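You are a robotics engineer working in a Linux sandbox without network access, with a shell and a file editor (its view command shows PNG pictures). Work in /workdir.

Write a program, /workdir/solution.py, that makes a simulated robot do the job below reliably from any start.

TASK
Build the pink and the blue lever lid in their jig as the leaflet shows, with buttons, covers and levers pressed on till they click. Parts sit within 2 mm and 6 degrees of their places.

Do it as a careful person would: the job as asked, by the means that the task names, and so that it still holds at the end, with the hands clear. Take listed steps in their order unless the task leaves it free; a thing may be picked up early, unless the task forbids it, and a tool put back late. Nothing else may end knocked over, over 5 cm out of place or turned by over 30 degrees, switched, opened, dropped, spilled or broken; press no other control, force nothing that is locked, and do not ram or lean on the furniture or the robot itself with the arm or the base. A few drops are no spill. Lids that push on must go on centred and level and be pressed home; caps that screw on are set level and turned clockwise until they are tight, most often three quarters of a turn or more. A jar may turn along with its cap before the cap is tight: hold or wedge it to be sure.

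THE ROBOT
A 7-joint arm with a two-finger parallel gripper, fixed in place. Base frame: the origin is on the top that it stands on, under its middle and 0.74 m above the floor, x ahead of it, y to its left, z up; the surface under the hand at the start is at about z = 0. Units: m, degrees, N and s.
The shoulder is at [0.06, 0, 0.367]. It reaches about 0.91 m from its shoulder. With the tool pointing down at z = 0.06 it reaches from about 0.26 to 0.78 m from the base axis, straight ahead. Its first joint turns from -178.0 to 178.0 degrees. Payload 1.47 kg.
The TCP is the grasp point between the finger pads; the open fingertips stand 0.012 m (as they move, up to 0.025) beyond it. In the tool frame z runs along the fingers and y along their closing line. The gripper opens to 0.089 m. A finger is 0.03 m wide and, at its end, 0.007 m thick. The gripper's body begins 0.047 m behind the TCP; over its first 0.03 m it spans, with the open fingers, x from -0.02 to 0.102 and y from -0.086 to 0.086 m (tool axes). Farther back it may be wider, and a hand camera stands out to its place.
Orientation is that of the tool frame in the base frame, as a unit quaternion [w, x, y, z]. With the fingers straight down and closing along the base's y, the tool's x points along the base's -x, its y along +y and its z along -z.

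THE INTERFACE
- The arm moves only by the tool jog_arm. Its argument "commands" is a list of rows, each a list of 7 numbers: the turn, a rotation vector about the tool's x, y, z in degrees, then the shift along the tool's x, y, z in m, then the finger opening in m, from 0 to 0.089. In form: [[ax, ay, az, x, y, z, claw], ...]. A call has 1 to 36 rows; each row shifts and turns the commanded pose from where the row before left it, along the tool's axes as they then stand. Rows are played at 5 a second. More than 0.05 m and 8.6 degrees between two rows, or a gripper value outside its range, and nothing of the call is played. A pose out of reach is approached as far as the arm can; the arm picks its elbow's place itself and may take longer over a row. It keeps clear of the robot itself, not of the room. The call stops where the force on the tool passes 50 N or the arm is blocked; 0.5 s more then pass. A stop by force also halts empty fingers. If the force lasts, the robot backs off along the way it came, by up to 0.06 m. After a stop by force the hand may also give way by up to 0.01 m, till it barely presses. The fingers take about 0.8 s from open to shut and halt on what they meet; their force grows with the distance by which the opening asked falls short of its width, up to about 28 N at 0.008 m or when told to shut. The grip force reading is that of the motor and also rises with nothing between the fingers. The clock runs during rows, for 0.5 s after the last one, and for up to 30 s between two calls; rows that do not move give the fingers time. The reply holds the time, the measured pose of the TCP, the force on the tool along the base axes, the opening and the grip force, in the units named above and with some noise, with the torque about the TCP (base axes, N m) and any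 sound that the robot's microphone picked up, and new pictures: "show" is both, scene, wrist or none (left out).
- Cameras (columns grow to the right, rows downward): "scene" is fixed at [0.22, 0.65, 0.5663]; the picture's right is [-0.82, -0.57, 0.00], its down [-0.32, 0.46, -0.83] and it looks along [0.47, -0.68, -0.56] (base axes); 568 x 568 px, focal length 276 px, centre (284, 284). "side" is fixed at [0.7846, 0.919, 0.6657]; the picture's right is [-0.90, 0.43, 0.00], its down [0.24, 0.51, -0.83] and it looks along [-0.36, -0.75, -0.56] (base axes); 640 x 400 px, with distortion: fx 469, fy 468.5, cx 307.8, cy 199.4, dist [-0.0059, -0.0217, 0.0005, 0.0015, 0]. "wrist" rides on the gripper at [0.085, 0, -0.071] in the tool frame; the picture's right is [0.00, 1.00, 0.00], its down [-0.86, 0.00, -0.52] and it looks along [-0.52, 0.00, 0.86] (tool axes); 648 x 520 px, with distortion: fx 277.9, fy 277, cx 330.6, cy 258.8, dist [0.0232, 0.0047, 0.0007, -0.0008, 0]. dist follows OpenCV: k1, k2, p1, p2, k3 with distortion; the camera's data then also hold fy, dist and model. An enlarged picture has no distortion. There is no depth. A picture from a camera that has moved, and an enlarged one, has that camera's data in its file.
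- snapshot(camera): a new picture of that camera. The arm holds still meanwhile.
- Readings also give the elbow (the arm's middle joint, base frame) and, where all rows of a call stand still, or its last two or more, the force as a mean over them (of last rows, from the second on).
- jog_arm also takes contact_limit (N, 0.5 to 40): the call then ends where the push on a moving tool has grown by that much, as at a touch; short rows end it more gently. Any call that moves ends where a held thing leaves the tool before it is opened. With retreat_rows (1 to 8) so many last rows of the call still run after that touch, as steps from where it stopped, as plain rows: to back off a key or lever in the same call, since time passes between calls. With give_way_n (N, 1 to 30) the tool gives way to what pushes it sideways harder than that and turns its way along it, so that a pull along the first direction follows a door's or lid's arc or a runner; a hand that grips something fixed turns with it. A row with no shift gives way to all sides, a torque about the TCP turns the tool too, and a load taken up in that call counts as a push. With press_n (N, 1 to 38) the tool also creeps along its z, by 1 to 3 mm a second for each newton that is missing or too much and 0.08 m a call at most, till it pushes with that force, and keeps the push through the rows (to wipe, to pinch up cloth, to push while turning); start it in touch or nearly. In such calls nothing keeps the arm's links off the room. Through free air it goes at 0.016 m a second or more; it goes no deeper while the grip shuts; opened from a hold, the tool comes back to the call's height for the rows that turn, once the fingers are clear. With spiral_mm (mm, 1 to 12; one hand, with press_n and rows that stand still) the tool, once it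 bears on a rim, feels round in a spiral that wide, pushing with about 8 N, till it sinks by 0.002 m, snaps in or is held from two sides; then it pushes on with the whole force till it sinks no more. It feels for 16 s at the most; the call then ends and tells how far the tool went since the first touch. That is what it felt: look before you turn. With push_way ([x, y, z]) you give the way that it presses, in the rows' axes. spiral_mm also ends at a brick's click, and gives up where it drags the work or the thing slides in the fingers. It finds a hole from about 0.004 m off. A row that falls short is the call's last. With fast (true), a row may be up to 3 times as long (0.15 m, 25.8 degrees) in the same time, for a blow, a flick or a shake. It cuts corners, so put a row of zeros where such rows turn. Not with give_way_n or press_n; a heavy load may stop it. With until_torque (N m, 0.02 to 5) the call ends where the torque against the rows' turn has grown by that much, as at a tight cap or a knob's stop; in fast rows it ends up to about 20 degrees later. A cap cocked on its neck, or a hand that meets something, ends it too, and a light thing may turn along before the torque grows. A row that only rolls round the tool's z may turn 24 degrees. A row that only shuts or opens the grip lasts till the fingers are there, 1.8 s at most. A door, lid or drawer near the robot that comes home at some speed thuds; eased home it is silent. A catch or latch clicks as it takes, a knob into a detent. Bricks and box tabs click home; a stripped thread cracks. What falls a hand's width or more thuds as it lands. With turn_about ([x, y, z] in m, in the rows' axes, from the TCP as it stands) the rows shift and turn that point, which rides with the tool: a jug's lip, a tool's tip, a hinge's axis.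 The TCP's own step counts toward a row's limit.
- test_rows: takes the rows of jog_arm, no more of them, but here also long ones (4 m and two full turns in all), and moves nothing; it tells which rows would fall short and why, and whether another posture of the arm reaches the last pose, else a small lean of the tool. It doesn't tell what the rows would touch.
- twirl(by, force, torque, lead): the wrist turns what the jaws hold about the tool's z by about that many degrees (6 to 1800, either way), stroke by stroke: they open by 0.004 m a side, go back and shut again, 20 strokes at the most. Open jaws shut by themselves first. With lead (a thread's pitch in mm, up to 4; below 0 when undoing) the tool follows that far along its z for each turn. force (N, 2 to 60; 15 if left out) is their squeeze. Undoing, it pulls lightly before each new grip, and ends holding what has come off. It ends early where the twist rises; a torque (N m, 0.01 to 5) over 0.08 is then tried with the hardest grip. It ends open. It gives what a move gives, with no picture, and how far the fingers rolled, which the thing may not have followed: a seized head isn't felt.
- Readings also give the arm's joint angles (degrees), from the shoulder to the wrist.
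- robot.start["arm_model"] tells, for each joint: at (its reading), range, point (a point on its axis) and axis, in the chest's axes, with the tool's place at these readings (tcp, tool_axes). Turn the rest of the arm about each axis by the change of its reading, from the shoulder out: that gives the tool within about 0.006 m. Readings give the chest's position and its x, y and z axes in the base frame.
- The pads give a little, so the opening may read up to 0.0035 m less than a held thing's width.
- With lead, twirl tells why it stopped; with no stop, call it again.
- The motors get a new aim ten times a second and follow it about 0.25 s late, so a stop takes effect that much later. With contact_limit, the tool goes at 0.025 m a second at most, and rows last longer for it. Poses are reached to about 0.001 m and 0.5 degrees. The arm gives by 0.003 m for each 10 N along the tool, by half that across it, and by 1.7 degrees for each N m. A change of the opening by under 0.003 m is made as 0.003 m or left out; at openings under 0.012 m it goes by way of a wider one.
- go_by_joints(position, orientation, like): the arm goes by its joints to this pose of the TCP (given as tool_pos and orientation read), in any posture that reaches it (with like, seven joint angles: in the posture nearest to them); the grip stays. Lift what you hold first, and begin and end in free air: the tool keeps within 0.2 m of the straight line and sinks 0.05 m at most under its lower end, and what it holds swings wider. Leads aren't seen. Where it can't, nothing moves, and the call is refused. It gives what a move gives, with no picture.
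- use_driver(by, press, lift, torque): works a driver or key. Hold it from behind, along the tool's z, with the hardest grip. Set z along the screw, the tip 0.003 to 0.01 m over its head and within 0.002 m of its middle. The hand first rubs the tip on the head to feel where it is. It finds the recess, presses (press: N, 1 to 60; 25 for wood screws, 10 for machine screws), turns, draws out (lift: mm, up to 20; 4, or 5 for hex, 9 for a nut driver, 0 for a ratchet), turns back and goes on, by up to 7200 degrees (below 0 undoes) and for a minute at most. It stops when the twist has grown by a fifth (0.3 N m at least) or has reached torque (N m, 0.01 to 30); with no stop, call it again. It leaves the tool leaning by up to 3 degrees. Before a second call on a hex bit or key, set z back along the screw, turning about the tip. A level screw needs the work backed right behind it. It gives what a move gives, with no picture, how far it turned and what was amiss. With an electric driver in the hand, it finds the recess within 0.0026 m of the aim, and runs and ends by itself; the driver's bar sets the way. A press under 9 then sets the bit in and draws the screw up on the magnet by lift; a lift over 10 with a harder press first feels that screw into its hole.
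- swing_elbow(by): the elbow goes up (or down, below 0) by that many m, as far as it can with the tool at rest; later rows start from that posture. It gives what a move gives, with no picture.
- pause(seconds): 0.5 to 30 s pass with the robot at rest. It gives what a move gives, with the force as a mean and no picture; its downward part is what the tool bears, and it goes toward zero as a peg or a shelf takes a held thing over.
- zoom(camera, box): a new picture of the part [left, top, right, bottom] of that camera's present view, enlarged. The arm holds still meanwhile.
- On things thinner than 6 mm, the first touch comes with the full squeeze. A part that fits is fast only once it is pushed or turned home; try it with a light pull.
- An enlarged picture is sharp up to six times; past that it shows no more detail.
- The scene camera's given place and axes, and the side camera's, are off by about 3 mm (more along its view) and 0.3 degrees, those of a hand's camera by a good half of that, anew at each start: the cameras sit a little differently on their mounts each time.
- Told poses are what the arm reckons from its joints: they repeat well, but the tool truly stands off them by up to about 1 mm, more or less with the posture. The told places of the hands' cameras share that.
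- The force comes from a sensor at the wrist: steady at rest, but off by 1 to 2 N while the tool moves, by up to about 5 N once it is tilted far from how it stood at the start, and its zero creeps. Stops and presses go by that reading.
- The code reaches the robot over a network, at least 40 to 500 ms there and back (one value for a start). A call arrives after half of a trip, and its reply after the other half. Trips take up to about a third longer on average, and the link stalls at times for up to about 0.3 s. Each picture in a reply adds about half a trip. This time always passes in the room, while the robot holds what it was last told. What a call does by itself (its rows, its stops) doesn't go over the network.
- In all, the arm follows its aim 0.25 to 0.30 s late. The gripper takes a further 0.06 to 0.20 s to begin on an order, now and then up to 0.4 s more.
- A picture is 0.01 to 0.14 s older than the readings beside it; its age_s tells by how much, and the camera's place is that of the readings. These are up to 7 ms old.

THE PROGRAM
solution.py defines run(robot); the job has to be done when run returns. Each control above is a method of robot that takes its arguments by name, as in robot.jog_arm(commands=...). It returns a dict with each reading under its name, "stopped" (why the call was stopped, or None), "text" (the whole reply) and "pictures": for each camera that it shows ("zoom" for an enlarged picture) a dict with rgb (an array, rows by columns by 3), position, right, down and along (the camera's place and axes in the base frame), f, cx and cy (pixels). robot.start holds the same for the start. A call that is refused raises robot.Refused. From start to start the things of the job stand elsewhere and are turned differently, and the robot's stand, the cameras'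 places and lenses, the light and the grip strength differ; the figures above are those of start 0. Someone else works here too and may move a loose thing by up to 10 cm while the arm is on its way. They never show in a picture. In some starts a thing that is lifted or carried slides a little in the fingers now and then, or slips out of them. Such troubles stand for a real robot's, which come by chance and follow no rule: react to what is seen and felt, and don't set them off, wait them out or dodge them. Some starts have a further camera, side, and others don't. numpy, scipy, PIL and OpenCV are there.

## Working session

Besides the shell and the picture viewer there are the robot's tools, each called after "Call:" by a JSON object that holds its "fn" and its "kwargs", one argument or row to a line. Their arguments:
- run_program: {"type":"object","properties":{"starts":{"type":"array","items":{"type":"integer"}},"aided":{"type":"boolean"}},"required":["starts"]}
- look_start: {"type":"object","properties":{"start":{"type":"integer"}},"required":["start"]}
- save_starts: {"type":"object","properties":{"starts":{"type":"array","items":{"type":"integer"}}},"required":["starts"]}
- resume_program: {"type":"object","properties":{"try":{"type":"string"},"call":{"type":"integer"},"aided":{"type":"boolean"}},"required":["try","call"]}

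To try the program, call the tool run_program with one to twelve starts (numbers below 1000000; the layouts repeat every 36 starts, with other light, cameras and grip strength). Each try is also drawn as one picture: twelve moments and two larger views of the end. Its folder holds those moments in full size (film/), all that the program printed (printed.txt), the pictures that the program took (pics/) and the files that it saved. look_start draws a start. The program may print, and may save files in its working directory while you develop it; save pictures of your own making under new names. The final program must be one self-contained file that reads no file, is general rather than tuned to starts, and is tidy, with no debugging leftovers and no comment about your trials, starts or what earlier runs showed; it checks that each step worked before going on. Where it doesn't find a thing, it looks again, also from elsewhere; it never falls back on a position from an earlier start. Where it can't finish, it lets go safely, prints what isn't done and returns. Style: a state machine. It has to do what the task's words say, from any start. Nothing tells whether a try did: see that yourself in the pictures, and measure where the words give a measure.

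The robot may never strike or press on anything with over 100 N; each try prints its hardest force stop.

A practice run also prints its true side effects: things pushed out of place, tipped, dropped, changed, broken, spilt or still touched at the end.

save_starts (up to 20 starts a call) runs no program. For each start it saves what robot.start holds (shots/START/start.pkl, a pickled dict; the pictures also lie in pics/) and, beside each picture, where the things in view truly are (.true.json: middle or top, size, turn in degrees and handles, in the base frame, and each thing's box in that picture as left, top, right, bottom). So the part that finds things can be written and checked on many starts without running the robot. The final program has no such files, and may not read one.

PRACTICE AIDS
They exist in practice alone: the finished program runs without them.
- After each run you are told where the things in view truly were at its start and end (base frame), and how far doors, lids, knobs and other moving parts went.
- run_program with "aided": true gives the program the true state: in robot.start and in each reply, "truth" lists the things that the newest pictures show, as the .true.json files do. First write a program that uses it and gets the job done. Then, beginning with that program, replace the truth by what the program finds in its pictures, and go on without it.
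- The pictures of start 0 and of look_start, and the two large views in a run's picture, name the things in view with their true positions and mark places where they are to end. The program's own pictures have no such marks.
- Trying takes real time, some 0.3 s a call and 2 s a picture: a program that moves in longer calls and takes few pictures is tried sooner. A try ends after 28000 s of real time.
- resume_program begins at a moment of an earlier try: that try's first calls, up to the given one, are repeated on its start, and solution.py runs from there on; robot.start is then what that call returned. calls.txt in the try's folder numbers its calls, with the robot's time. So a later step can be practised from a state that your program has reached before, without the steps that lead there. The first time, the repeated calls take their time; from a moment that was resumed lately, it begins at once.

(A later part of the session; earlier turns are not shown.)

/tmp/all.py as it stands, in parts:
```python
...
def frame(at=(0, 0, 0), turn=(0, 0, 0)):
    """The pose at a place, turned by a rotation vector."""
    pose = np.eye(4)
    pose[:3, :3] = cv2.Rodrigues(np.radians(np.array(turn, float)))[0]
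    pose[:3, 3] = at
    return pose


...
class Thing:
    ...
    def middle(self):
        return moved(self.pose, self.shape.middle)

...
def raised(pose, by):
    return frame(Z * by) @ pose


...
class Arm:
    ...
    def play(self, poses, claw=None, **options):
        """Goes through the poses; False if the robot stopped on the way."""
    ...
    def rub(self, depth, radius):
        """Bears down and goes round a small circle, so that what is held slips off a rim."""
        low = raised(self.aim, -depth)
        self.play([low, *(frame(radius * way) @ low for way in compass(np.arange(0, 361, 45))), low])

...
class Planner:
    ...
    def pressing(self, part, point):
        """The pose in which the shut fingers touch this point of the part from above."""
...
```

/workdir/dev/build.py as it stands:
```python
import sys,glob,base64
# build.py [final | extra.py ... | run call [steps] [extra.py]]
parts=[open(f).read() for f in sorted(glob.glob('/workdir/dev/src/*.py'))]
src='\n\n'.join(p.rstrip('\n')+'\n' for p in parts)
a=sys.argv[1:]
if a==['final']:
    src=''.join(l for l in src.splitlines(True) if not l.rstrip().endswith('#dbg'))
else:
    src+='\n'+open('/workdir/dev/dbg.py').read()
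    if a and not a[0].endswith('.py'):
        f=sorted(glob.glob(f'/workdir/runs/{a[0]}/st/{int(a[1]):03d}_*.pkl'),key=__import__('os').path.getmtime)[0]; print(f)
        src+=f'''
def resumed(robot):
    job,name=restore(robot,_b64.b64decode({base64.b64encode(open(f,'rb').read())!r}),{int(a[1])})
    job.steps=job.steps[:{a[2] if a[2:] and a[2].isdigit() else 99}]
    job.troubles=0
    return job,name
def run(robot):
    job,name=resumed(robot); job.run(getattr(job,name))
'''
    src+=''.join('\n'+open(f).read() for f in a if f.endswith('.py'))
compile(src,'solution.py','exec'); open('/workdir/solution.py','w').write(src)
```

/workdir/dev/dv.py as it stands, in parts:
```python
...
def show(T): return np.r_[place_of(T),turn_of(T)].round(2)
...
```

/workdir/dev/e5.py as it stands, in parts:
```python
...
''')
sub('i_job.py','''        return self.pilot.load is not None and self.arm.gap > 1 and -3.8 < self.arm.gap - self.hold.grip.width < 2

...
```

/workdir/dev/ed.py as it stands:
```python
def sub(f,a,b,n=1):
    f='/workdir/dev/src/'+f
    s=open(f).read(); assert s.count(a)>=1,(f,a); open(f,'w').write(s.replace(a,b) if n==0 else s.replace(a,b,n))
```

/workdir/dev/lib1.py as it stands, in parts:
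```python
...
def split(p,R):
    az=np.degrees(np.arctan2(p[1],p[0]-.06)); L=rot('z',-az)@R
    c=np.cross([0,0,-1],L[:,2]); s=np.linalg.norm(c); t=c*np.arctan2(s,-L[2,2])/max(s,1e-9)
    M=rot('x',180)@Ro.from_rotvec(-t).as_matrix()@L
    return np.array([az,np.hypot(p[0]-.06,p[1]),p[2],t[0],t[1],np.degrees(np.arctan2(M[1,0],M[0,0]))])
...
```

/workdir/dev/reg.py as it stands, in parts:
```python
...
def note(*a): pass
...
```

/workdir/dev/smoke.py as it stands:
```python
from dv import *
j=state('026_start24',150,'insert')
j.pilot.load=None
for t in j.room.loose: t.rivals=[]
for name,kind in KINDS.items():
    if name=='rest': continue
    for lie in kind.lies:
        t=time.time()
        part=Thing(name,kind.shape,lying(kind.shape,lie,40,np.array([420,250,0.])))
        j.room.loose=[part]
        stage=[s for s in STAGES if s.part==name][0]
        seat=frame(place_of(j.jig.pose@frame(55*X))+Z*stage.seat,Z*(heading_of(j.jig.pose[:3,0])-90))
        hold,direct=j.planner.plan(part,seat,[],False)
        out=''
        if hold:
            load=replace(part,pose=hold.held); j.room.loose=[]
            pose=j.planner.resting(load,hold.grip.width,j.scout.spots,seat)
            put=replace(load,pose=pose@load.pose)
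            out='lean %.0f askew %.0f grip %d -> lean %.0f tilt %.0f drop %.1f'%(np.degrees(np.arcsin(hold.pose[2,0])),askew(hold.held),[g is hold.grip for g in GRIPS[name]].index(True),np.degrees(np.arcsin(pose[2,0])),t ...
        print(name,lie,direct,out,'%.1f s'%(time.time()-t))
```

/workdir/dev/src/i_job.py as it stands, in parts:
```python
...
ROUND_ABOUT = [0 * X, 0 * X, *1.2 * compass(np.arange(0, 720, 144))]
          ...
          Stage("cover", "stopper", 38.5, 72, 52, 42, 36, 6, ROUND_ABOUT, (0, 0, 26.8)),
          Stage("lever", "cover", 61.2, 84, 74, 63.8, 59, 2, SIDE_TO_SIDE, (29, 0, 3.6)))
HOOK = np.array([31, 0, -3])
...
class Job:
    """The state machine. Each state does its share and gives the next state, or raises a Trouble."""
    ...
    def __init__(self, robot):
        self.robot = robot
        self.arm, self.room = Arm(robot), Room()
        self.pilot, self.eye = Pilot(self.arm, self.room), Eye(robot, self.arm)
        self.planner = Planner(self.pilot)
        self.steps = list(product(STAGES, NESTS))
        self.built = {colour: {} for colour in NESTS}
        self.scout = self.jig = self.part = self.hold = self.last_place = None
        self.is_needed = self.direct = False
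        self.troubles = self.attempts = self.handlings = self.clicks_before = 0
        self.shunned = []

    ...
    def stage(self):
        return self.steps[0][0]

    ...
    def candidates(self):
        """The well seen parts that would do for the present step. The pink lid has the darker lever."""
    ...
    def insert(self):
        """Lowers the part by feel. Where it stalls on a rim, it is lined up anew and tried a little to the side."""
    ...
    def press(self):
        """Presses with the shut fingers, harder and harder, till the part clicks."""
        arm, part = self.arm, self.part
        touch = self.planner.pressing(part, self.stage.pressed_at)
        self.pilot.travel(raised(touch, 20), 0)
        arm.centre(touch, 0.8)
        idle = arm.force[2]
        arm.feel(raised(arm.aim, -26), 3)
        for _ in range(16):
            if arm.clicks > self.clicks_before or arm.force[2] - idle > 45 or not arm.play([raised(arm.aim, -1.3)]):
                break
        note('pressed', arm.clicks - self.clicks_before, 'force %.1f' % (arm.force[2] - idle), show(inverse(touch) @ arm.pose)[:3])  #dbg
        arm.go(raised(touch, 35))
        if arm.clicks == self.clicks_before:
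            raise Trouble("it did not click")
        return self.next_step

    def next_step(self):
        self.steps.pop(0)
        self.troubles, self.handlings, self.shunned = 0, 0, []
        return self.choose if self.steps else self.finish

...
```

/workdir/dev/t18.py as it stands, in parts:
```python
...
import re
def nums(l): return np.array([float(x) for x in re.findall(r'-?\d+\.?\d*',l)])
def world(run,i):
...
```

```bash
cd /workdir/dev; n=$(grep -n 'pressed 0' /workdir/runs/036_start43/log.txt | head -1 | cut -d: -f1); sed -n "$((n-34)),$((n+20))p" /workdir/runs/036_start43/log.txt | sed -e 's/  */ /g' -e 's/J \[[^]]*\]//' | cut -c1-130; grep -h '^pressed' /workdir/runs/03[056]_start*/log.txt | awk '{printf "%s:%s ",$2,$4}' | fold -w 200 | head -20
```

```text
STATE line_up lever blue 995 s call 539
 t885.5 [ 6.8 199.6 113.8 15.1 12. -51.6]  F [-0.3 -0.7 -0.8] g18.5 
 view 80
held [-0.2 -0.4 0.2] [ 0. -0.3 0.8] 0.45
base cover [0.8 0.1 0. ] [ 0. 0. -0.3] 0.50
STATE insert lever blue 996 s call 541
 t886.9 [ -3.7 170.9 112.1 17.8 20.1 -41. ]  F [-0.9 -0.8 -0.6] g18.5 
 t888.9 [ -3.6 171. 99.9 17.8 20. -41.1]  F [-0.8 -0.6 -0.5] g18.5 
hook at -0.0 [-0.9 0.2 1. ]
 t891.2 [ -2.5 166.8 91.6 12.8 14. -42.2]  F [-0.7 -0.6 -0.5] g18.5 
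 t892.3 [ -2.5 167.1 91.1 12.7 13.9 -42.2]  F [-0.7 -0.3 -0.2] g18.2 stopped in row 2: the force on the tool changed by as much as
insert 0 height 61.3 off [-1. 0. 0.1 -0.1 -0. -0.2]
STATE release lever blue 1004 s call 545
 t893.4 [ -2.5 167.1 91.1 12.7 13.9 -42.2]  F [-0.6 -0.3 -0.2] g25.1 
 t894.5 [ -2.6 166.7 140.9 12.7 13.9 -42.1]  F [-0.6 -0.4 -0.7] g25.1 
 t895.6 [ -2.6 166.9 140.8 12.7 13.9 -42.1]  F [-0.7 -0.5 -0.6] g25.1 
 view 81
seated [ 0.2 0.5 -0.6 0. -6.6 -1. ] 0.57 228
STATE press lever blue 1006 s call 549
 t897.1 [ -2.5 166.9 140.7 12.7 13.9 -42.2]  F [-0.7 -0.5 -0.6] g0.0 
 t899.1 [-15.2 210.8 140.9 -13.7 8. 59. ]  F [ 0.6 0.7 -0.3] g0.0 
 t899.9 [-14.9 210.6 112.2 -13.6 8.2 58.6]  F [ 0.3 1. -0.1] g0.0 
 t902.3 [-14.8 211.6 93.9 -13.6 8.2 58.6]  F [0. 0.4 1.1] g0.0 stopped in row 8: the force on the tool changed by as much as was a
 t903.1 [-15. 211.2 93.8 -13.5 8.1 58.8]  F [0. 1. 2.6] g0.0 
 t904.0 [-14.8 211.3 93.6 -13.6 8.1 58.4]  F [-0.3 0.1 6. ] g0.0 
 t904.9 [-14.9 211.6 93.5 -13.5 8. 58.6]  F [-1.4 1.9 10.2] g0.0 
 t905.7 [-14.9 211.3 93.2 -13.4 8.1 58.5]  F [-3.3 -0.4 17.9] g0.0 
 t906.6 [-14.9 211.4 93. -13.4 8.1 58.5]  F [-4.3 -0.5 21.9] g0.0 
 t907.5 [-15. 211.6 92.8 -13.4 8.1 58.6]  F [-5.7 -0.6 26.3] g0.0 
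 t908.4 [-15. 211.6 92.8 -13.4 8.1 58.6]  F [-6.9 -0.8 31. ] g0.0 
 t909.2 [-14.9 211.8 92.7 -13.4 8.1 58.5]  F [-7.8 -1. 35. ] g0.0 
 t910.1 [-14.9 212. 92.6 -13.3 8. 58.5]  F [-8.9 -1.2 38.9] g0.0 
 t911.0 [-14.9 212.2 92.6 -13.3 8. 58.5]  F [-10.2 -1.4 44.1] g0.0 
 t911.9 [-14.8 213.3 93.7 -13.1 8. 58.4]  F [0.1 1.5 5. ] g0.0 stopped in row 1: the force on the tool passed its limit at 55 N (t
pressed 0 force 5.1 [ 1.5 2.1 -2. ]
 t912.8 [-15.1 209.4 126.1 -13.5 8.1 58.7]  F [ 0.7 0.7 -0.6] g0.0 
TROUBLE it did not click
STATE recover lever blue 1030 s call 565
 t914.0 [-15. 209.8 126.2 -13.6 8.2 58.7]  F [ 0.7 0.7 -0.7] g0.0 
STATE press lever blue 1030 s call 566
 t914.8 [-15.1 209.5 110.9 -13.5 8.2 58.7]  F [ 0.2 0.5 -0.5] g0.0 
 t915.7 [-15.1 210.6 110.9 -13.6 8.2 58.8]  F [ 0.5 0.4 -0.2] g0.0 
 t918.0 [-15. 211.1 94. -13.5 8.1 58.6]  F [0.6 0.4 0.4] g0.0 stopped in row 8: the force on the tool changed by as much as was as
 t918.9 [-15. 211.4 93.7 -13.5 8.1 58.6]  F [0.6 0.2 2. ] g0.0 
 t919.7 [-14.9 211.4 93.6 -13.8 8.3 58.4]  F [ 0.5 -0.1 6.4] g0.0 
 t920.5 [-14.9 211.9 93.5 -13.7 8.3 58.4]  F [-0.7 -0.5 10.1] g0.0 
 t921.4 [-14.9 211.8 93.4 -13.8 8.2 58.4]  F [-1.6 -0.9 13.7] g0.0 
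 t922.3 [-14.9 211.9 93.2 -13.7 8.3 58.4]  F [-3.9 -1.5 22. ] g0.0 
 t923.2 [-14.9 212. 93. -13.7 8.3 58.4]  F [-5.1 -1.6 26.3] g0.0 
 t924.1 [-14.9 212.1 93.1 -13.7 8.3 58.4]  F [-6.2 -1.9 30.7] g0.0 
 t925.0 [-14.9 212.2 93. -13.7 8.3 58.4]  F [-7.4 -2.3 34.9] g0.0 
 t925.8 [-14.9 212.2 93. -13.7 8.2 58.4]  F [-8.7 -2.5 39.5] g0.0 
 t926.7 [-14.9 212.3 92.9 -13.7 8.2 58.4]  F [-9.7 -3. 43.6] g0.0 
 t927.6 [-14.9 212.7 93.5 -13.6 8.1 58.5]  F [-0.7 1.5 8.7] g0.0 stopped in row 1: the force on the tool passed its limit at 51 N 
pressed 0 force 8.9 [ 1. 1.7 -1.6]
1:16.2 1:26.2 1:14.8 1:22.5 1:13.7 1:14.6 1:17.0 1:17.2 1:12.5 1:13.9 1:25.6 1:19.4 1:24.8 1:25.8 1:26.3 1:16.8 1:23.4 1:17.6 1:20.2 1:15.7 1:28.6 1:0.0 1:19.6 1:24.6 1:13.9 1:12.5 1:19.8 1:21.4 1:11.
8 1:19.4 1:25.5 1:23.3 1:15.6 1:19.8 1:19.7 1:18.8 1:16.9 1:17.2 1:25.0 1:15.3 1:-0.3 1:20.4 1:14.9 1:18.4 1:25.0 1:15.4 1:15.0 1:24.7 1:23.2 1:12.3 1:22.9 1:16.6 1:20.4 1:15.4 1:29.1 1:22.4 1:20.1 1:
23.1 1:22.5 1:27.5 1:12.8 1:15.3 1:24.8 1:19.0 1:23.2 1:27.6 1:26.8 1:19.2 1:13.7 1:0.2 1:18.1 1:23.9 1:19.4 1:28.8 1:24.1 1:21.3 1:20.6 1:17.7 1:18.3 1:15.6 1:18.3 1:21.9 1:17.4 1:26.4 1:18.1 1:4.6 1
:23.9 0:6.9 1:13.7 1:22.7 1:27.9 1:21.2 1:16.1 1:22.0 1:24.0 1:27.7 1:24.6 1:18.3 1:21.6 1:21.8 1:19.6 1:15.6 0:5.1 0:8.9 1:29.2 1:15.6 1:25.9 1:16.6 1:15.6 1:24.3 1:27.2 1:12.1 1:29.9 1:12.8 1:20.4 1
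:26.4 1:26.6 1:26.5 1:18.5 1:16.9 1:19.1 1:23.0 1:15.7 
```

```bash
cd /workdir/dev; cat > /tmp/e.py <<'E'
import sys; sys.path.insert(0,'/workdir/dev')
from ed import sub
sub('i_job.py','''        """Presses with the shut fingers, harder and harder, till the part clicks."""''','''        """Presses with the shut fingers, harder and harder, till the part clicks. One that did not is rubbed first."""''')
sub('i_job.py','''        for _ in range(16):
            if arm.clicks > self.clicks_before or arm.force[2] - idle > 45 or not arm.play([raised(arm.aim, -1.3)]):
                break
''','''        if self.presses:
            arm.rub(2, 1 + 0.5 * self.presses)
        step = frame(0.65 * (touch[:3, 2] - Z))  # for an upright push, as the arm gives twice as much along the tool
        most = min(35 + 4 * self.presses, 45)
        self.presses += 1
        for _ in range(16):
            if arm.clicks > self.clicks_before or arm.force[2] - idle > most or not arm.play([step @ arm.aim]):
                break
''')
sub('i_job.py','self.troubles = self.attempts = self.handlings = self.clicks_before = 0','self.troubles = self.attempts = self.handlings = self.presses = self.clicks_before = 0')
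sub('i_job.py','''        self.troubles, self.handlings, self.shunned = 0, 0, []''','''        self.troubles = self.handlings = self.presses = 0
        self.shunned = []''')
E
python3 /tmp/e.py
cat > x_drag.py <<'E'
DRAGGED = set()
_choose, _product = Job.choose, product
def choose(self):
    key = (self.stage.part, self.colour)
    if key in DRAGGED or not self.candidates():
        return _choose(self)
    DRAGGED.add(key)
    tilts = ((0, 20, 35, 45), (35, 45, 20, 0), (45, 35, 20, 0), (20, 35, 0, 45))[(len(DRAGGED) + int(self.jig.middle[0])) % 4]
    globals()['product'] = lambda *a: _product(*[tilts if type(x) is tuple and x == (0, 20, 35, 45) else x for x in a])
    self.part = self.candidates()[0]
    note('DRAGTEST', key, tilts[0], show(self.part.pose))
    return self.drag
Job.choose = choose
E
python3 smoke.py | wc -l; python3 build.py x_drag.py
```

```text
38
```

Call:
{"fn": "run_program", "kwargs": {
  "starts": [41,43]
}}

```text
start 41: the program ran to its end; ended at 1410 s after 943 calls; force stops 0; side effects: none; picture: runs/037_start41/film.png
truly, at the start (base frame, m): lid valve middle [0.365, 0.22, 0.023], turned 42.0 degrees; valve seal middle [0.536, 0.145, 0.006], turned -20.0 degrees; lid stopper middle [0.398, -0.064, 0.012], turned 55.0 degrees; valve spring middle [0.452, -0.007, 0.008], turned 163.0 degrees; lid valve middle [0.173, -0.104, 0.023], turned -86.0 degrees; valve seal middle [0.336, -0.027, 0.006], turned 8.0 degrees; lid stopper middle [0.29, -0.141, 0.012], turned -13.0 degrees; valve spring middle [0.185, 0.079, 0.008], turned -149.0 degrees; valve button middle [0.493, 0.349, 0.006], turned -165.0 degrees; lid cover middle [0.607, 0.375, 0.014], turned 110.0 degrees; lid lever middle [0.479, 0.379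, 0.01], turned -58.0 degrees; lid cover middle [0.448, 0.092, 0.014], turned -17.0 degrees; lid lever middle [0.192, -0.321, 0.005], turned -147.0 degrees
truly, at the end (base frame, m): lid valve middle [0.339, 0.106, 0.035], turned 18.0 degrees; valve seal middle [0.262, 0.028, 0.022], turned -47.0 degrees; lid stopper middle [0.339, 0.107, 0.032], turned 75.0 degrees; valve spring middle [0.262, 0.028, 0.041], turned -157.0 degrees; lid valve middle [0.262, 0.028, 0.035], turned -44.0 degrees; valve seal middle [0.339, 0.107, 0.022], turned 33.0 degrees; lid stopper middle [0.262, 0.028, 0.032], turned 83.0 degrees; lid cover middle [0.34, 0.105, 0.052], turned -45.0 degrees; lid lever middle [0.325, 0.12, 0.063], turned -45.0 degrees; lid cover middle [0.263, 0.026, 0.052], turned -43.0 degrees; lid lever middle [0.248, 0.041, 0.063], turned -43.0 degrees; leaflet middle [0.522, -0.155, 0.133], turned -135.0 degrees
valve of the blue lid: it is not where it seemed to be
button of the pink lid: the hand cannot get at it
button of the pink lid: a move ended early (the held thing left the tool; the commanded pose is now the measured one)
button of the pink lid: it looks different from each side
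button of the blue lid: it is nowhere to be seen
button of the blue lid: the hand cannot get at it
button of the blue lid: it is nowhere to be seen
lever of the blue lid: it is not where it seemed to be
Both lids are built.

start 43: the program ran to its end; ended at 1095 s after 721 calls; force stops 3, the hardest at 51 N; side effects: none; picture: runs/037_start43/film.png
truly, at the start (base frame, m): lid valve middle [0.373, 0.147, 0.023], turned 64.0 degrees; valve seal middle [0.583, 0.342, 0.006], turned 141.0 degrees; lid stopper middle [0.522, 0.074, 0.012], turned 179.0 degrees; valve spring middle [0.467, 0.3, 0.008], turned -32.0 degrees; lid valve middle [0.373, -0.132, 0.023], turned -71.0 degrees; valve seal middle [0.308, -0.433, 0.006], turned -81.0 degrees; lid stopper middle [0.428, -0.035, 0.012], turned 8.0 degrees; valve spring middle [0.324, -0.19, 0.008], turned 166.0 degrees; valve button middle [0.436, 0.106, 0.006], turned -81.0 degrees; lid cover middle [0.732, 0.007, 0.014], turned -169.0 degrees; lid lever middle [0.666, 0.171, 0.005], turned -121.0 degrees; valve button middle [0.189, -0.051, 0.006], turned 112.0 degrees; lid cover middle [0.234, -0.172, 0.014], turned -46.0 degrees; lid lever middle [0.273, -0.329, 0.005], turned 79.0 degrees; leaflet middle [0.522, -0.225, 0.133], turned -135.0 degrees
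truly, at the end (base frame, m): lid valve middle [0.262, -0.043, 0.035], turned 21.0 degrees; valve seal middle [0.262, -0.043, 0.022], turned 41.0 degrees; lid stopper middle [0.34, 0.036, 0.032], turned -179.0 degrees; valve spring middle [0.262, -0.043, 0.041], turned -53.0 degrees; lid valve middle [0.34, 0.036, 0.035], turned -44.0 degrees; valve seal middle [0.34, 0.036, 0.022], turned -25.0 degrees; lid stopper middle [0.261, -0.043, 0.032], turned -84.0 degrees; valve spring middle [0.339, 0.036, 0.041], turned -152.0 degrees; valve button middle [0.34, 0.036, 0.056], turned -87.0 degrees; lid cover middle [0.341, 0.035, 0.052], turned -44.0 degrees; lid lever middle [0.325, 0.05, 0.063], turned -43.0 degrees; valve button middle [0.262, -0.043, 0.056], turned 178.0 degrees; lid cover middle [0.262, -0.045, 0.052], turned -63.0 degrees; lid lever middle [0.253, -0.026, 0.061], turned -64.0 degrees; leaflet middle [0.522, -0.225, 0.133], turned -135.0 degrees
button of the pink lid: the hand cannot get at it
cover of the blue lid: it is no longer where it was
lever of the blue lid: it did not click
lever of the blue lid: it did not click
lever of the blue lid: it did not click
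lever of the blue lid: it did not click
lever of the blue lid: it did not click
lever of the blue lid: it did not click
lever of the blue lid: it did not click
Not done: lever of the blue lid
```

```bash
cd /workdir/dev; n=$(grep -n 'STATE line_up lever blue' /workdir/runs/037_start43/log.txt | head -1 | cut -d: -f1); sed -n "$n,$((n+85))p" /workdir/runs/037_start43/log.txt | sed -e 's/  */ /g' -e 's/J \[[^]]*\]//' | cut -c1-110; grep -h 'seated\|^pressed\|^hook\|^insert' /workdir/runs/037_start43/log.txt | tail -22 | sed -e 's/  */ /g'
```

```text
STATE line_up lever blue 846 s call 611
 t969.6 [ 6.6 199.5 115.4 14.5 12. -50.7]  F [-0.6 -0.3 -0.1] g18.2 
 view 91
held [-0.2 -0.4 -0. ] [ 0. -0.7 -0.1] 0.49
base cover [-0.1 -0.3 0. ] [ 0. 0. -0.2] 0.52
STATE insert lever blue 847 s call 613
 t971.0 [ -4.2 169.7 113.6 16.9 20. -40.3]  F [-0.8 -0.8 -0.6] g18.2 
 t971.9 [ -3.9 170.7 113.5 16.8 20. -40.5]  F [-0.6 -0.8 -0.7] g18.2 
 t972.8 [ -3.8 169.1 113.4 17. 19.8 -40.7]  F [-0.7 -1. -0.5] g18.2 
 t973.7 [ -3.9 170.6 113.3 16.8 20. -40.5]  F [-0.5 -0.8 -0.7] g18.2 
 t974.5 [ -4.2 169.6 113.2 16.8 19.9 -40.3]  F [-0.7 -0.9 -0.6] g18.2 
 t976.9 [ -4. 169.9 101.2 16.8 20. -40.3]  F [-0.7 -0.6 -0.2] g18.2 stopped in row 6: the force on the tool ch
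hook at -0.2 [-1. -0.3 0.8]
 t979.2 [ -2.8 166.6 93.2 11.9 13.7 -41.7]  F [-0.4 -0.6 -0.5] g18.2 
 t980.4 [ -2.8 166.2 92.2 11.9 13.7 -41.7]  F [-0.7 -0.5 -0.2] g18.2 stopped in row 3: the force on the tool c
insert 0 height 61.1 off [-0.9 -0.1 -0.1 -0. 0.1 -0.1]
STATE release lever blue 861 s call 621
 t981.5 [ -2.8 166.3 92.3 11.9 13.7 -41.7]  F [-0.6 -0.5 -0.3] g24.8 
 t982.6 [ -3. 165.4 143.1 12. 13.6 -41.6]  F [-0.4 -0.4 -0.1] g24.8 
 t983.7 [ -3. 165.5 142.9 11.9 13.8 -41.5]  F [-0.6 -0.5 0. ] g24.8 
 view 92
seated [ 0.9 -0.4 -0.1 0. -6.9 -0.4] 0.61 225
STATE press lever blue 864 s call 625
 t985.2 [ -3. 165.4 142.8 11.9 13.8 -41.5]  F [-0.5 -0.5 -0. ] g0.0 
 t987.3 [-15.5 211.4 142.3 -14.1 7.8 60.7]  F [ 1.1 0.4 -0.1] g0.0 
 t988.2 [-15.5 211. 111.9 -14.2 7.9 60.5]  F [ 0.7 0.4 -0.4] g0.0 
 t990.5 [-15.5 211.3 94. -14. 7.9 60.6]  F [ 0.6 0.9 -0.2] g0.0 stopped in row 8: the force on the tool change
 t991.3 [-15.4 211.1 93.7 -14. 7.7 60.5]  F [1. 0.3 3.5] g0.0 
 t992.2 [-15.4 211.6 93.5 -13.9 7.8 60.4]  F [0.4 0.5 6.9] g0.0 
 t993.1 [-15.4 211.9 93.2 -13.9 7.7 60.5]  F [-0.4 1.8 10.5] g0.0 
 t993.9 [-15.4 212.1 93.1 -14. 7.6 60.5]  F [-0.9 0.3 13.8] g0.0 
 t994.9 [-15.4 212.4 92.8 -13.7 7.7 60.7]  F [-2.7 3.3 22. ] g0.0 
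 t995.8 [-15.3 212.1 92.9 -13.8 7.6 60.4]  F [-3.4 1.4 26. ] g0.0 
 t996.7 [-15.3 212.1 92.9 -13.7 7.5 60.4]  F [-4.4 0.9 30.5] g0.0 
 t997.5 [-15.4 212.2 92.8 -13.7 7.5 60.5]  F [-5.7 0.6 34.9] g0.0 
pressed 0 force 35.3 [ 0.5 1. -0.8]
 t998.6 [-15.3 211. 126.9 -14. 7.7 60.5]  F [ 0.9 0.4 -0.2] g0.0 
TROUBLE it did not click
STATE recover lever blue 885 s call 638
 t999.7 [-15.3 211.3 126.8 -14. 7.9 60.3]  F [ 0.8 0.4 -0.4] g0.0 
STATE press lever blue 885 s call 639
 t1000.8 [-15.2 210.8 112.1 -14. 7.9 60.2]  F [ 0.4 0. -0.3] g0.0 
 t1003.1 [-15.4 211.1 94. -14. 7.9 60.6]  F [0.8 0.2 0.9] g0.0 stopped in row 8: the force on the tool changed
 t1005.9 [-15.3 211.7 93.5 -14. 7.8 60.3]  F [-0.4 -0.6 8.4] g0.0 
 t1006.8 [-15.3 211.5 93.4 -13.9 7.7 60.3]  F [0.6 0.4 9.5] g0.0 
 t1007.7 [-15.3 211.6 93.2 -13.9 7.7 60.4]  F [-1.7 1.9 14.2] g0.0 
 t1008.5 [-15.3 211.6 93.1 -13.9 7.7 60.3]  F [-2.3 -0.5 18.5] g0.0 
 t1009.4 [-15.4 211.8 92.6 -13.8 7.8 60.5]  F [-4.1 1.5 23.8] g0.0 
 t1010.3 [-15.4 211.8 92.6 -13.8 7.8 60.4]  F [-4.7 -1. 27.3] g0.0 
 t1011.1 [-15.4 211.8 92.5 -13.6 7.6 60.5]  F [-5.9 0.3 34.8] g0.0 
 t1012.0 [-15.4 211.9 92.5 -13.6 7.6 60.5]  F [-7. 0.1 40.1] g0.0 
pressed 0 force 40.4 [ 0.3 0.9 -0.4]
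 t1013.1 [-15.4 210.3 126.5 -14. 7.7 60.6]  F [ 0.8 0.8 -0.8] g0.0 
TROUBLE it did not click
STATE recover lever blue 913 s call 650
 t1014.2 [-15.4 210.7 126.5 -14. 7.9 60.4]  F [ 0.6 0.7 -0.8] g0.0 
STATE press lever blue 914 s call 651
 t1015.1 [-15.3 211.3 111.9 -14. 7.9 60.3]  F [ 0.3 0.2 -0.3] g0.0 
 t1017.4 [-15.2 211.6 93.9 -14. 7.9 60.3]  F [1.1 0. 0.4] g0.0 stopped in row 8: the force on the tool changed
 t1020.3 [-15.2 211.9 93.4 -14. 7.8 60.2]  F [1.4 0.2 3.5] g0.0 
 t1021.1 [-15.3 211.8 93.3 -13.9 7.7 60.3]  F [-0.4 -0.5 10.1] g0.0 
 t1022.0 [-15.3 212. 93.1 -13.9 7.7 60.5]  F [-2.3 1.8 15.5] g0.0 
 t1022.9 [-15.3 211.8 93. -13.9 7.7 60.3]  F [-2.7 -0.7 18.9] g0.0 
 t1023.8 [-15.4 212. 92.9 -13.8 7.8 60.5]  F [-4.5 1.6 24.2] g0.0 
 t1024.6 [-15.3 212.1 92.9 -13.8 7.6 60.3]  F [-4.9 -1. 27.8] g0.0 
 t1025.5 [-15.4 212.1 92.8 -13.7 7.5 60.5]  F [-4.9 0.6 31.5] g0.0 
 t1026.5 [-15.4 212.1 92.7 -13.7 7.5 60.5]  F [-7.3 0.2 40.5] g0.0 
 t1027.3 [-15.4 212.3 92.7 -13.6 7.5 60.5]  F [-8.5 -0.1 44.7] g0.0 
pressed 0 force 45.0 [ 0.6 1.1 -0.7]
 t1028.4 [-15.2 211. 126.6 -14. 7.7 60.4]  F [ 0.3 0.3 -0.3] g0.0 
TROUBLE it did not click
STATE recover lever blue 942 s call 663
 t1029.6 [-15.3 211.2 127.1 -14.1 7.8 60.3]  F [ 0.7 0.2 -0.4] g0.0 
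STATE press lever blue 942 s call 664
 t1030.5 [-15.2 210.3 112.4 -14.1 7.9 60.2]  F [ 0.3 0.7 -0.2] g0.0 
 t1031.3 [-15.4 211.2 112.1 -14.1 7.8 60.4]  F [ 0.7 0.5 -0.3] g0.0 
 t1033.6 [-15.5 212.4 93.9 -13.9 7.8 60.5]  F [1.1 0.7 1.1] g0.0 stopped in row 8: the force on the tool chang
 t1036.5 [-15.2 213.5 93. -14. 7.6 60.2]  F [ 1.9 -0.1 5. ] g0.0 
 t1037.4 [-15.2 213.5 92.9 -13.9 7.6 60.2]  F [1.5 1.1 8.2] g0.0 
 t1038.2 [-15.3 213.5 92.7 -13.9 7.6 60.4]  F [ 0. 1. 13.8] g0.0 
 t1039.1 [-15.3 213.6 92.6 -13.8 7.6 60.4]  F [-1.3 1.1 18.1] g0.0 
 t1040.0 [-15.3 213.7 92.6 -13.8 7.6 60.4]  F [-2.5 1.1 22.5] g0.0 
 t1040.8 [-15.3 213.7 92.5 -13.6 7.5 60.4]  F [-2.6 2.9 26.1] g0.0 
 t1041.7 [-15.3 214. 92.5 -13.5 7.4 60.4]  F [-4.8 2.4 34.9] g0.0 
 t1042.6 [-15.3 213.9 92.4 -13.6 7.4 60.4]  F [-5.8 -0.1 38.7] g0.0 
 t1043.5 [-15.3 214.4 92.4 -13.4 7.3 60.4]  F [-6.9 1.5 43.4] g0.0 
pressed 1 force 21.5 [-0.2 -0.3 -0.1]
insert 0 height 39.9 off [ 0.2 -0.3 1.4 -0.2 0. -0. ]
seated [-0.1 -0.4 0.8 -0.5 -0.3 0.9] 0.55 602
pressed 1 force 21.3 [ 1.1 -0.1 2.3]
hook at 8.6 [-1.2 -0.4 9.6]
insert 0 height 74.9 off [-0.5 -0.4 13.7 -0. 7.8 0.1]
hook at 8.1 [ 0. -0.1 9.1]
insert 1 height 74.5 off [ 0.7 -0.2 13.3 0.1 7.9 0.2]
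hook at 0.5 [-1.1 0.1 1.5]
insert 2 height 61.5 off [-1.1 0. 0.3 -0.2 0.2 -0. ]
seated [-0.1 -0.7 0.1 0. -8.5 -0. ] 0.57 249
pressed 1 force 16.2 [ 0.5 0.5 -0.6]
hook at -0.2 [-1. -0.3 0.8]
insert 0 height 61.1 off [-0.9 -0.1 -0.1 -0. 0.1 -0.1]
seated [ 0.9 -0.4 -0.1 0. -6.9 -0.4] 0.61 225
pressed 0 force 35.3 [ 0.5 1. -0.8]
pressed 0 force 40.4 [ 0.3 0.9 -0.4]
pressed 0 force 45.0 [ 0.6 1.1 -0.7]
pressed 0 force 47.3 [ 1.7 2.8 -0.6]
pressed 0 force 48.0 [ 1.8 2.1 -0.8]
pressed 0 force 3.4 [ 2.5 2.3 -1.4]
pressed 0 force 2.9 [ 1.2 2.6 -1.1]
```

```bash
cd /workdir/dev; cat > /tmp/t1.py <<'E'
import sys; sys.path.insert(0,'/workdir/dev')
from dv import *
import re
for run in sorted(glob.glob('/workdir/runs/03[0567]_start*')):
    L=[l for l in open(run+'/log.txt')]
    for i,l in enumerate(L):
        if l.startswith('STATE press lever') and L[i-1].startswith('seated'):
            k=next(k for k in range(i,len(L)) if L[k].startswith('pressed'))
            f=lambda s:[float(x) for x in re.findall(r'-?\d+\.?\d*',s)]
            T=[f(x.split('J')[0])+f(x.split('F')[1].split('g')[0]) for x in L[i+1:k]]
            first=next(t for t,x in zip(T,L[i+1:k]) if 'stopped' in x or 'snap' in x)
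            print(run[14:],L[i].split()[3],np.array(f(L[i-1])[:6]),'lean %.0f'%np.hypot(*T[-1][4:6]),'z %.1f %.1f %.1f'%(first[3],T[-2][3],T[-1][3]),np.array(T[-2][-3:]),re.sub(' +',' ',L[k].strip())[8:])
E
python3 /tmp/t1.py | sed -e 's/  */ /g' -e 's/\[ /[/g' | cut -c1-130; python3 - <<'E'
import cv2,numpy as np
a=[cv2.imread(f'/workdir/runs/{r}') for r in ('037_start43/v092.png','036_start43/v081.png')]
cv2.imwrite('/tmp/a.png',np.hstack(a))
E
```

```text
030_start28 pink [0.5 0.7 -0.1 -0. -8.6 0.2] lean 0 z 90.5 89.7 89.2 [-2.3 -1.5 12.5] 1 force 14.6 [0.1 0.4 -0.2]
030_start28 blue [0.5 -0.3 -0.1 0. -1.4 0.4] lean 0 z 90.7 89.9 89.5 [-2.9 -2.5 14.8] 1 force 17.0 [0.3 0.8 -0.5]
030_start29 pink [-0.3 0.8 0.2 -0.1 -8.7 0. ] lean 0 z 91.6 90.6 90.2 [-3.5 -2.3 17.8] 1 force 19.4 [0.6 0.5 -1.2]
030_start29 blue [1.4 0.5 -0.7 -0. -7. -0.8] lean 0 z 91.4 90.9 90.4 [-4.7 -0.6 20.4] 1 force 24.8 [0.4 1. -1.4]
030_start31 pink [0.3 0.2 -0.1 -0.1 -2. 0.4] lean 0 z 91.1 90.1 89.8 [-3.4 -2.8 15.8] 1 force 17.6 [0.4 0.2 -0.8]
030_start31 blue [0.6 -0.4 -0. 0.1 -1. 1.1] lean 0 z 91.0 90.1 90.0 [-3.1 -1.9 18.4] 1 force 20.2 [0.9 0.7 -1. ]
035_start27 pink [0.3 -0.6 0. 0.1 -7.4 0.2] lean 0 z 91.0 90.6 89.8 [-3.4 3. 20.4] 1 force 24.6 [1. -0.5 -0.8]
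035_start27 blue [-0.7 -0.6 -0.4 -0.1 -5.5 0.6] lean 0 z 91.2 90.8 90.1 [-1.9 1.6 12.7] 1 force 13.9 [0.3 -0.6 -1.1]
035_start30 pink [0.1 -0.5 0.1 0.2 -0.2 1.3] lean 0 z 91.3 90.4 89.9 [-4.1 -2. 17.1] 1 force 19.4 [0.7 0.7 -0.9]
035_start30 blue [-0.2 -0.7 -0.4 -0.1 -6.4 0.1] lean 0 z 91.3 90.6 90.0 [-5. -0.6 20. ] 1 force 25.5 [0.7 0.6 -1. ]
035_start33 pink [0.6 0.2 -0.2 -0. -7.1 -0.3] lean 0 z 91.1 90.6 90.0 [-4.7 2.2 16. ] 1 force 18.8 [1.4 1.3 -1. ]
035_start33 blue [1.1 0.6 -0.8 0. -5.2 -0.8] lean 0 z 90.9 90.5 89.9 [-3.2 2.3 15.2] 1 force 16.9 [0.4 1.1 -0.9]
035_start34 pink [-0.4 0.6 -0. -0.1 -3.8 0.8] lean 0 z 91.4 91.0 90.2 [-5.2 -1.2 16.6] 1 force 20.4 [0.6 0.5 -1.2]
035_start34 blue [0. -1.2 -0.3 -0. -6.4 0. ] lean 0 z 91.5 90.9 90.1 [-2.5 0.6 13. ] 1 force 14.9 [0.6 0.6 -1.1]
035_start35 pink [0.7 0. -0.4 0. -5.1 -1. ] lean 0 z 91.0 90.4 90.0 [-2.8 -7.5 22.2] 1 force 24.7 [1.5 1. -1. ]
035_start35 blue [-0.1 0.1 -0.5 -0.1 -6.9 -0.9] lean 0 z 91.1 90.4 89.9 [-2. -3.9 17.3] 1 force 23.2 [1.1 0.9 -0.9]
036_start32 pink [-0.4 0.5 0.2 -0.1 -8.9 0.4] lean 0 z 90.5 89.9 89.3 [-2.4 -3.1 14.4] 1 force 15.4 [1. -0. -0.3]
036_start36 pink [1.1 -0.1 -0.1 0. -1.6 -0.7] lean 0 z 91.0 90.4 90.0 [-4.1 -5.1 19.1] 1 force 22.5 [1. 0.5 -1. ]
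036_start36 blue [0.7 1. -0.5 0. -7. -0.6] lean 0 z 91.1 90.6 89.9 [-4.9 -4.1 22.5] 1 force 27.5 [0.6 0.7 -0.9]
036_start37 pink [0.3 -0.3 -0.1 0.1 -2. 1. ] lean 0 z 91.0 90.0 89.6 [-3.4 -7.5 22.4] 1 force 23.2 [0.7 0.8 -0.6]
036_start37 blue [-0. 0.1 -0.3 0. -1. 1.1] lean 0 z 90.9 90.3 89.9 [-3.1 -5.4 25.1] 1 force 27.6 [0.7 0.6 -0.9]
036_start38 pink [0.6 0. -0.4 0. -7.5 -0.9] lean 0 z 90.7 90.2 89.5 [-3.5 -1.2 15.7] 1 force 18.1 [0.4 0.4 -0.5]
036_start38 blue [0.9 0.7 -0.3 0.1 -3.9 -1.2] lean 0 z 90.7 89.9 89.5 [-3.1 0.9 19.6] 1 force 23.9 [-0.6 -0.8 -0.5]
036_start39 pink [-0.2 0. -0. -0. -7.9 -0.2] lean 0 z 91.1 90.5 89.9 [-4.7 -1.7 16.7] 1 force 20.6 [0.7 0.5 -0.9]
036_start39 blue [0.2 0.5 -0.4 0.1 -0.9 -1. ] lean 0 z 91.0 90.5 90.1 [-3.1 -0.3 15.8] 1 force 17.7 [0.6 1.1 -1.1]
036_start40 pink [0.3 0.4 0. -0.1 -9.3 0.4] lean 0 z 91.0 90.4 90.0 [-4.1 1.5 15.4] 1 force 17.4 [0.4 0.6 -1. ]
036_start40 blue [1.1 0.2 -0.6 -0. -5.3 -0.8] lean 0 z 91.3 90.3 89.9 [-4.7 2.9 23.7] 1 force 26.4 [0.7 0.5 -0.9]
036_start41 pink [-0. -0.8 0.1 -0. -1.1 0.5] lean 0 z 91.8 90.8 90.6 [-4.9 -2.6 20.3] 1 force 22.7 [0.5 0.7 -1.6]
036_start41 blue [0.1 0.6 -0.8 0. -6.3 -0.8] lean 16 z 94.7 93.4 92.9 [-5.5 -6.2 25.2] 1 force 27.9 [0.8 0.8 -0.9]
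036_start42 pink [0.4 -0. -0.3 0. -1.5 -0.3] lean 0 z 91.3 90.7 90.2 [-7.3 -2.8 26. ] 1 force 27.7 [0.9 0.5 -1.2]
036_start42 blue [-0.9 0.3 -0.6 0.1 -6.7 -0.9] lean 0 z 91.3 90.6 90.1 [-4.7 -0.3 21.1] 1 force 24.6 [0.3 0.7 -1.1]
036_start43 pink [0.9 -0.4 -0.1 0.1 -0.6 -0.8] lean 0 z 90.7 90.0 89.5 [-2.1 -1. 14.3] 1 force 15.6 [0.4 0.6 -0.5]
036_start43 blue [0.2 0.5 -0.6 0. -6.6 -1. ] lean 15 z 93.9 92.6 93.7 [-10.2 -1.4 44.1] 0 force 5.1 [1.5 2.1 -2. ]
036_start44 pink [1. 0.2 -0. -0. -0.2 -0.7] lean 0 z 91.3 90.7 90.1 [-2.5 -5.8 19.7] 1 force 24.3 [0.3 0.6 -1.1]
036_start44 blue [-0.8 0.1 -0.1 -0.1 -6.2 0. ] lean 0 z 91.4 90.6 90.0 [-4.3 -5.3 25.5] 1 force 27.2 [1. 1.1 -1. ]
036_start45 pink [-1.3 -0.7 -0.1 -0.1 -5.9 -0.7] lean 0 z 91.2 90.5 89.8 [-6.9 -1.4 24.9] 1 force 26.4 [1.7 1.4 -0.8]
036_start45 blue [-0. 0.1 -0.4 -0. -1.1 -0.8] lean 0 z 91.3 90.4 89.9 [-4.2 0. 22.3] 1 force 26.6 [0.7 0.8 -0.9]
036_start46 pink [0.6 0.3 0.1 -0.1 -7.5 -0.2] lean 0 z 91.5 90.7 90.1 [-4.7 -5. 22.8] 1 force 23.0 [1. 0.2 -1.1]
036_start46 blue [0.9 -0.1 -0.4 -0. -2.7 0.7] lean 0 z 91.4 90.4 90.1 [-2. -2.4 14.9] 1 force 15.7 [0.6 0.1 -1.1]
037_start41 pink [0.5 0.3 0.1 -0.1 -1.9 -1.7] lean 0 z 91.7 91.0 90.5 [-6. -4.9 22.9] 1 force 29.1 [0.7 0.8 -1.5]
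037_start41 blue [1.8 -0.8 -0.4 -0.1 -6.9 0.5] lean 15 z 94.5 93.6 93.1 [-4.8 -1.8 25.1] 1 force 27.5 [0.6 1. -1.1]
037_start43 pink [-0.1 -0.7 0.1 0. -8.5 -0. ] lean 0 z 90.8 90.2 89.6 [-2.4 0.6 14.4] 1 force 16.2 [0.5 0.5 -0.6]
037_start43 blue [0.9 -0.4 -0.1 0. -6.9 -0.4] lean 16 z 94.0 92.9 92.8 [-4.4 0.9 30.5] 0 force 35.3 [0.5 1. -0.8]
```

View /tmp/a.png

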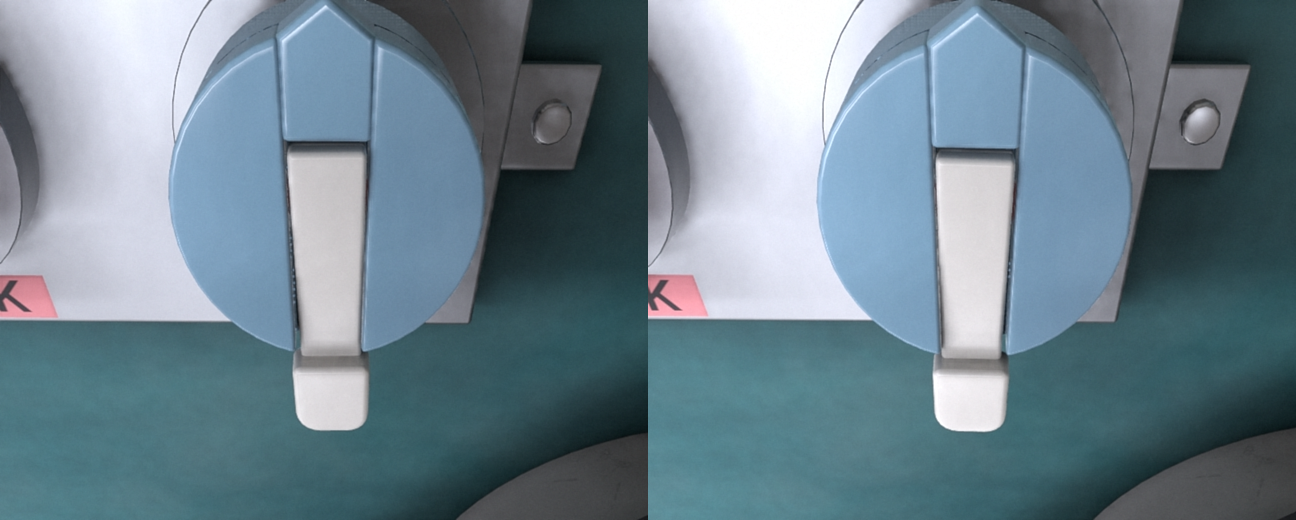

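```bash
cd /workdir/dev; cat > /tmp/e.py <<'E'
import sys; sys.path.insert(0,'/workdir/dev')
from ed import sub
sub('i_job.py',''' till the part clicks. One that did not is rubbed first."""''',''' till the part clicks; each time a little elsewhere."""''')
sub('i_job.py','''        if self.presses:
            arm.rub(2, 1 + 0.5 * self.presses)
''','')
sub('i_job.py','''self.planner.pressing(part, self.stage.pressed_at)''','''self.planner.pressing(part, self.stage.pressed_at + 1.5 * ROUND_ABOUT[1 + self.presses])''')
sub('i_job.py','(29, 0, 3.6)','(26, 0, 3.6)')
E
python3 /tmp/e.py; python3 build.py 037_start43 625
```

```text
/workdir/runs/037_start43/st/625_press.pkl
```

Call:
{"fn": "resume_program", "kwargs": {
  "try": "037_start43",
  "call": 625
}}

```text
start 43: the program ran to its end; ended at 1002 s after 14 calls; force stops 1, the hardest at 50 N; side effects: none; picture: runs/038_start43/film.png
truly, at the start (base frame, m): lid valve middle [0.373, 0.147, 0.023], turned 64.0 degrees; valve seal middle [0.583, 0.342, 0.006], turned 141.0 degrees; lid stopper middle [0.522, 0.074, 0.012], turned 179.0 degrees; valve spring middle [0.467, 0.3, 0.008], turned -32.0 degrees; lid valve middle [0.373, -0.132, 0.023], turned -71.0 degrees; valve seal middle [0.308, -0.433, 0.006], turned -81.0 degrees; lid stopper middle [0.428, -0.035, 0.012], turned 8.0 degrees; valve spring middle [0.324, -0.19, 0.008], turned 166.0 degrees; valve button middle [0.436, 0.106, 0.006], turned -81.0 degrees; lid cover middle [0.732, 0.007, 0.014], turned -169.0 degrees; lid lever middle [0.666, 0.171, 0.005], turned -121.0 degrees; valve button middle [0.189, -0.051, 0.006], turned 112.0 degrees; lid cover middle [0.234, -0.172, 0.014], turned -46.0 degrees; lid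 lever middle [0.273, -0.329, 0.005], turned 79.0 degrees; leaflet middle [0.522, -0.225, 0.133], turned -135.0 degrees
truly, at the end (base frame, m): lid valve middle [0.262, -0.043, 0.035], turned 25.0 degrees; valve seal middle [0.261, -0.043, 0.022], turned 44.0 degrees; lid stopper middle [0.34, 0.036, 0.032], turned -179.0 degrees; valve spring middle [0.261, -0.043, 0.041], turned -34.0 degrees; lid valve middle [0.34, 0.036, 0.035], turned -44.0 degrees; valve seal middle [0.34, 0.036, 0.022], turned -25.0 degrees; lid stopper middle [0.262, -0.042, 0.032], turned -65.0 degrees; valve spring middle [0.339, 0.036, 0.041], turned -152.0 degrees; valve button middle [0.34, 0.036, 0.056], turned -87.0 degrees; lid cover middle [0.341, 0.035, 0.052], turned -44.0 degrees; lid lever middle [0.325, 0.05, 0.063], turned -43.0 degrees; valve button middle [0.262, -0.043, 0.056], turned -178.0 degrees; lid cover middle [0.263, -0.044, 0.052], turned -45.0 degrees; lid lever middle [0.248, -0.029, 0.063], turned -44.0 degrees; leaflet middle [0.522, -0.225, 0.133], turned -135.0 degrees
Both lids are built.
```

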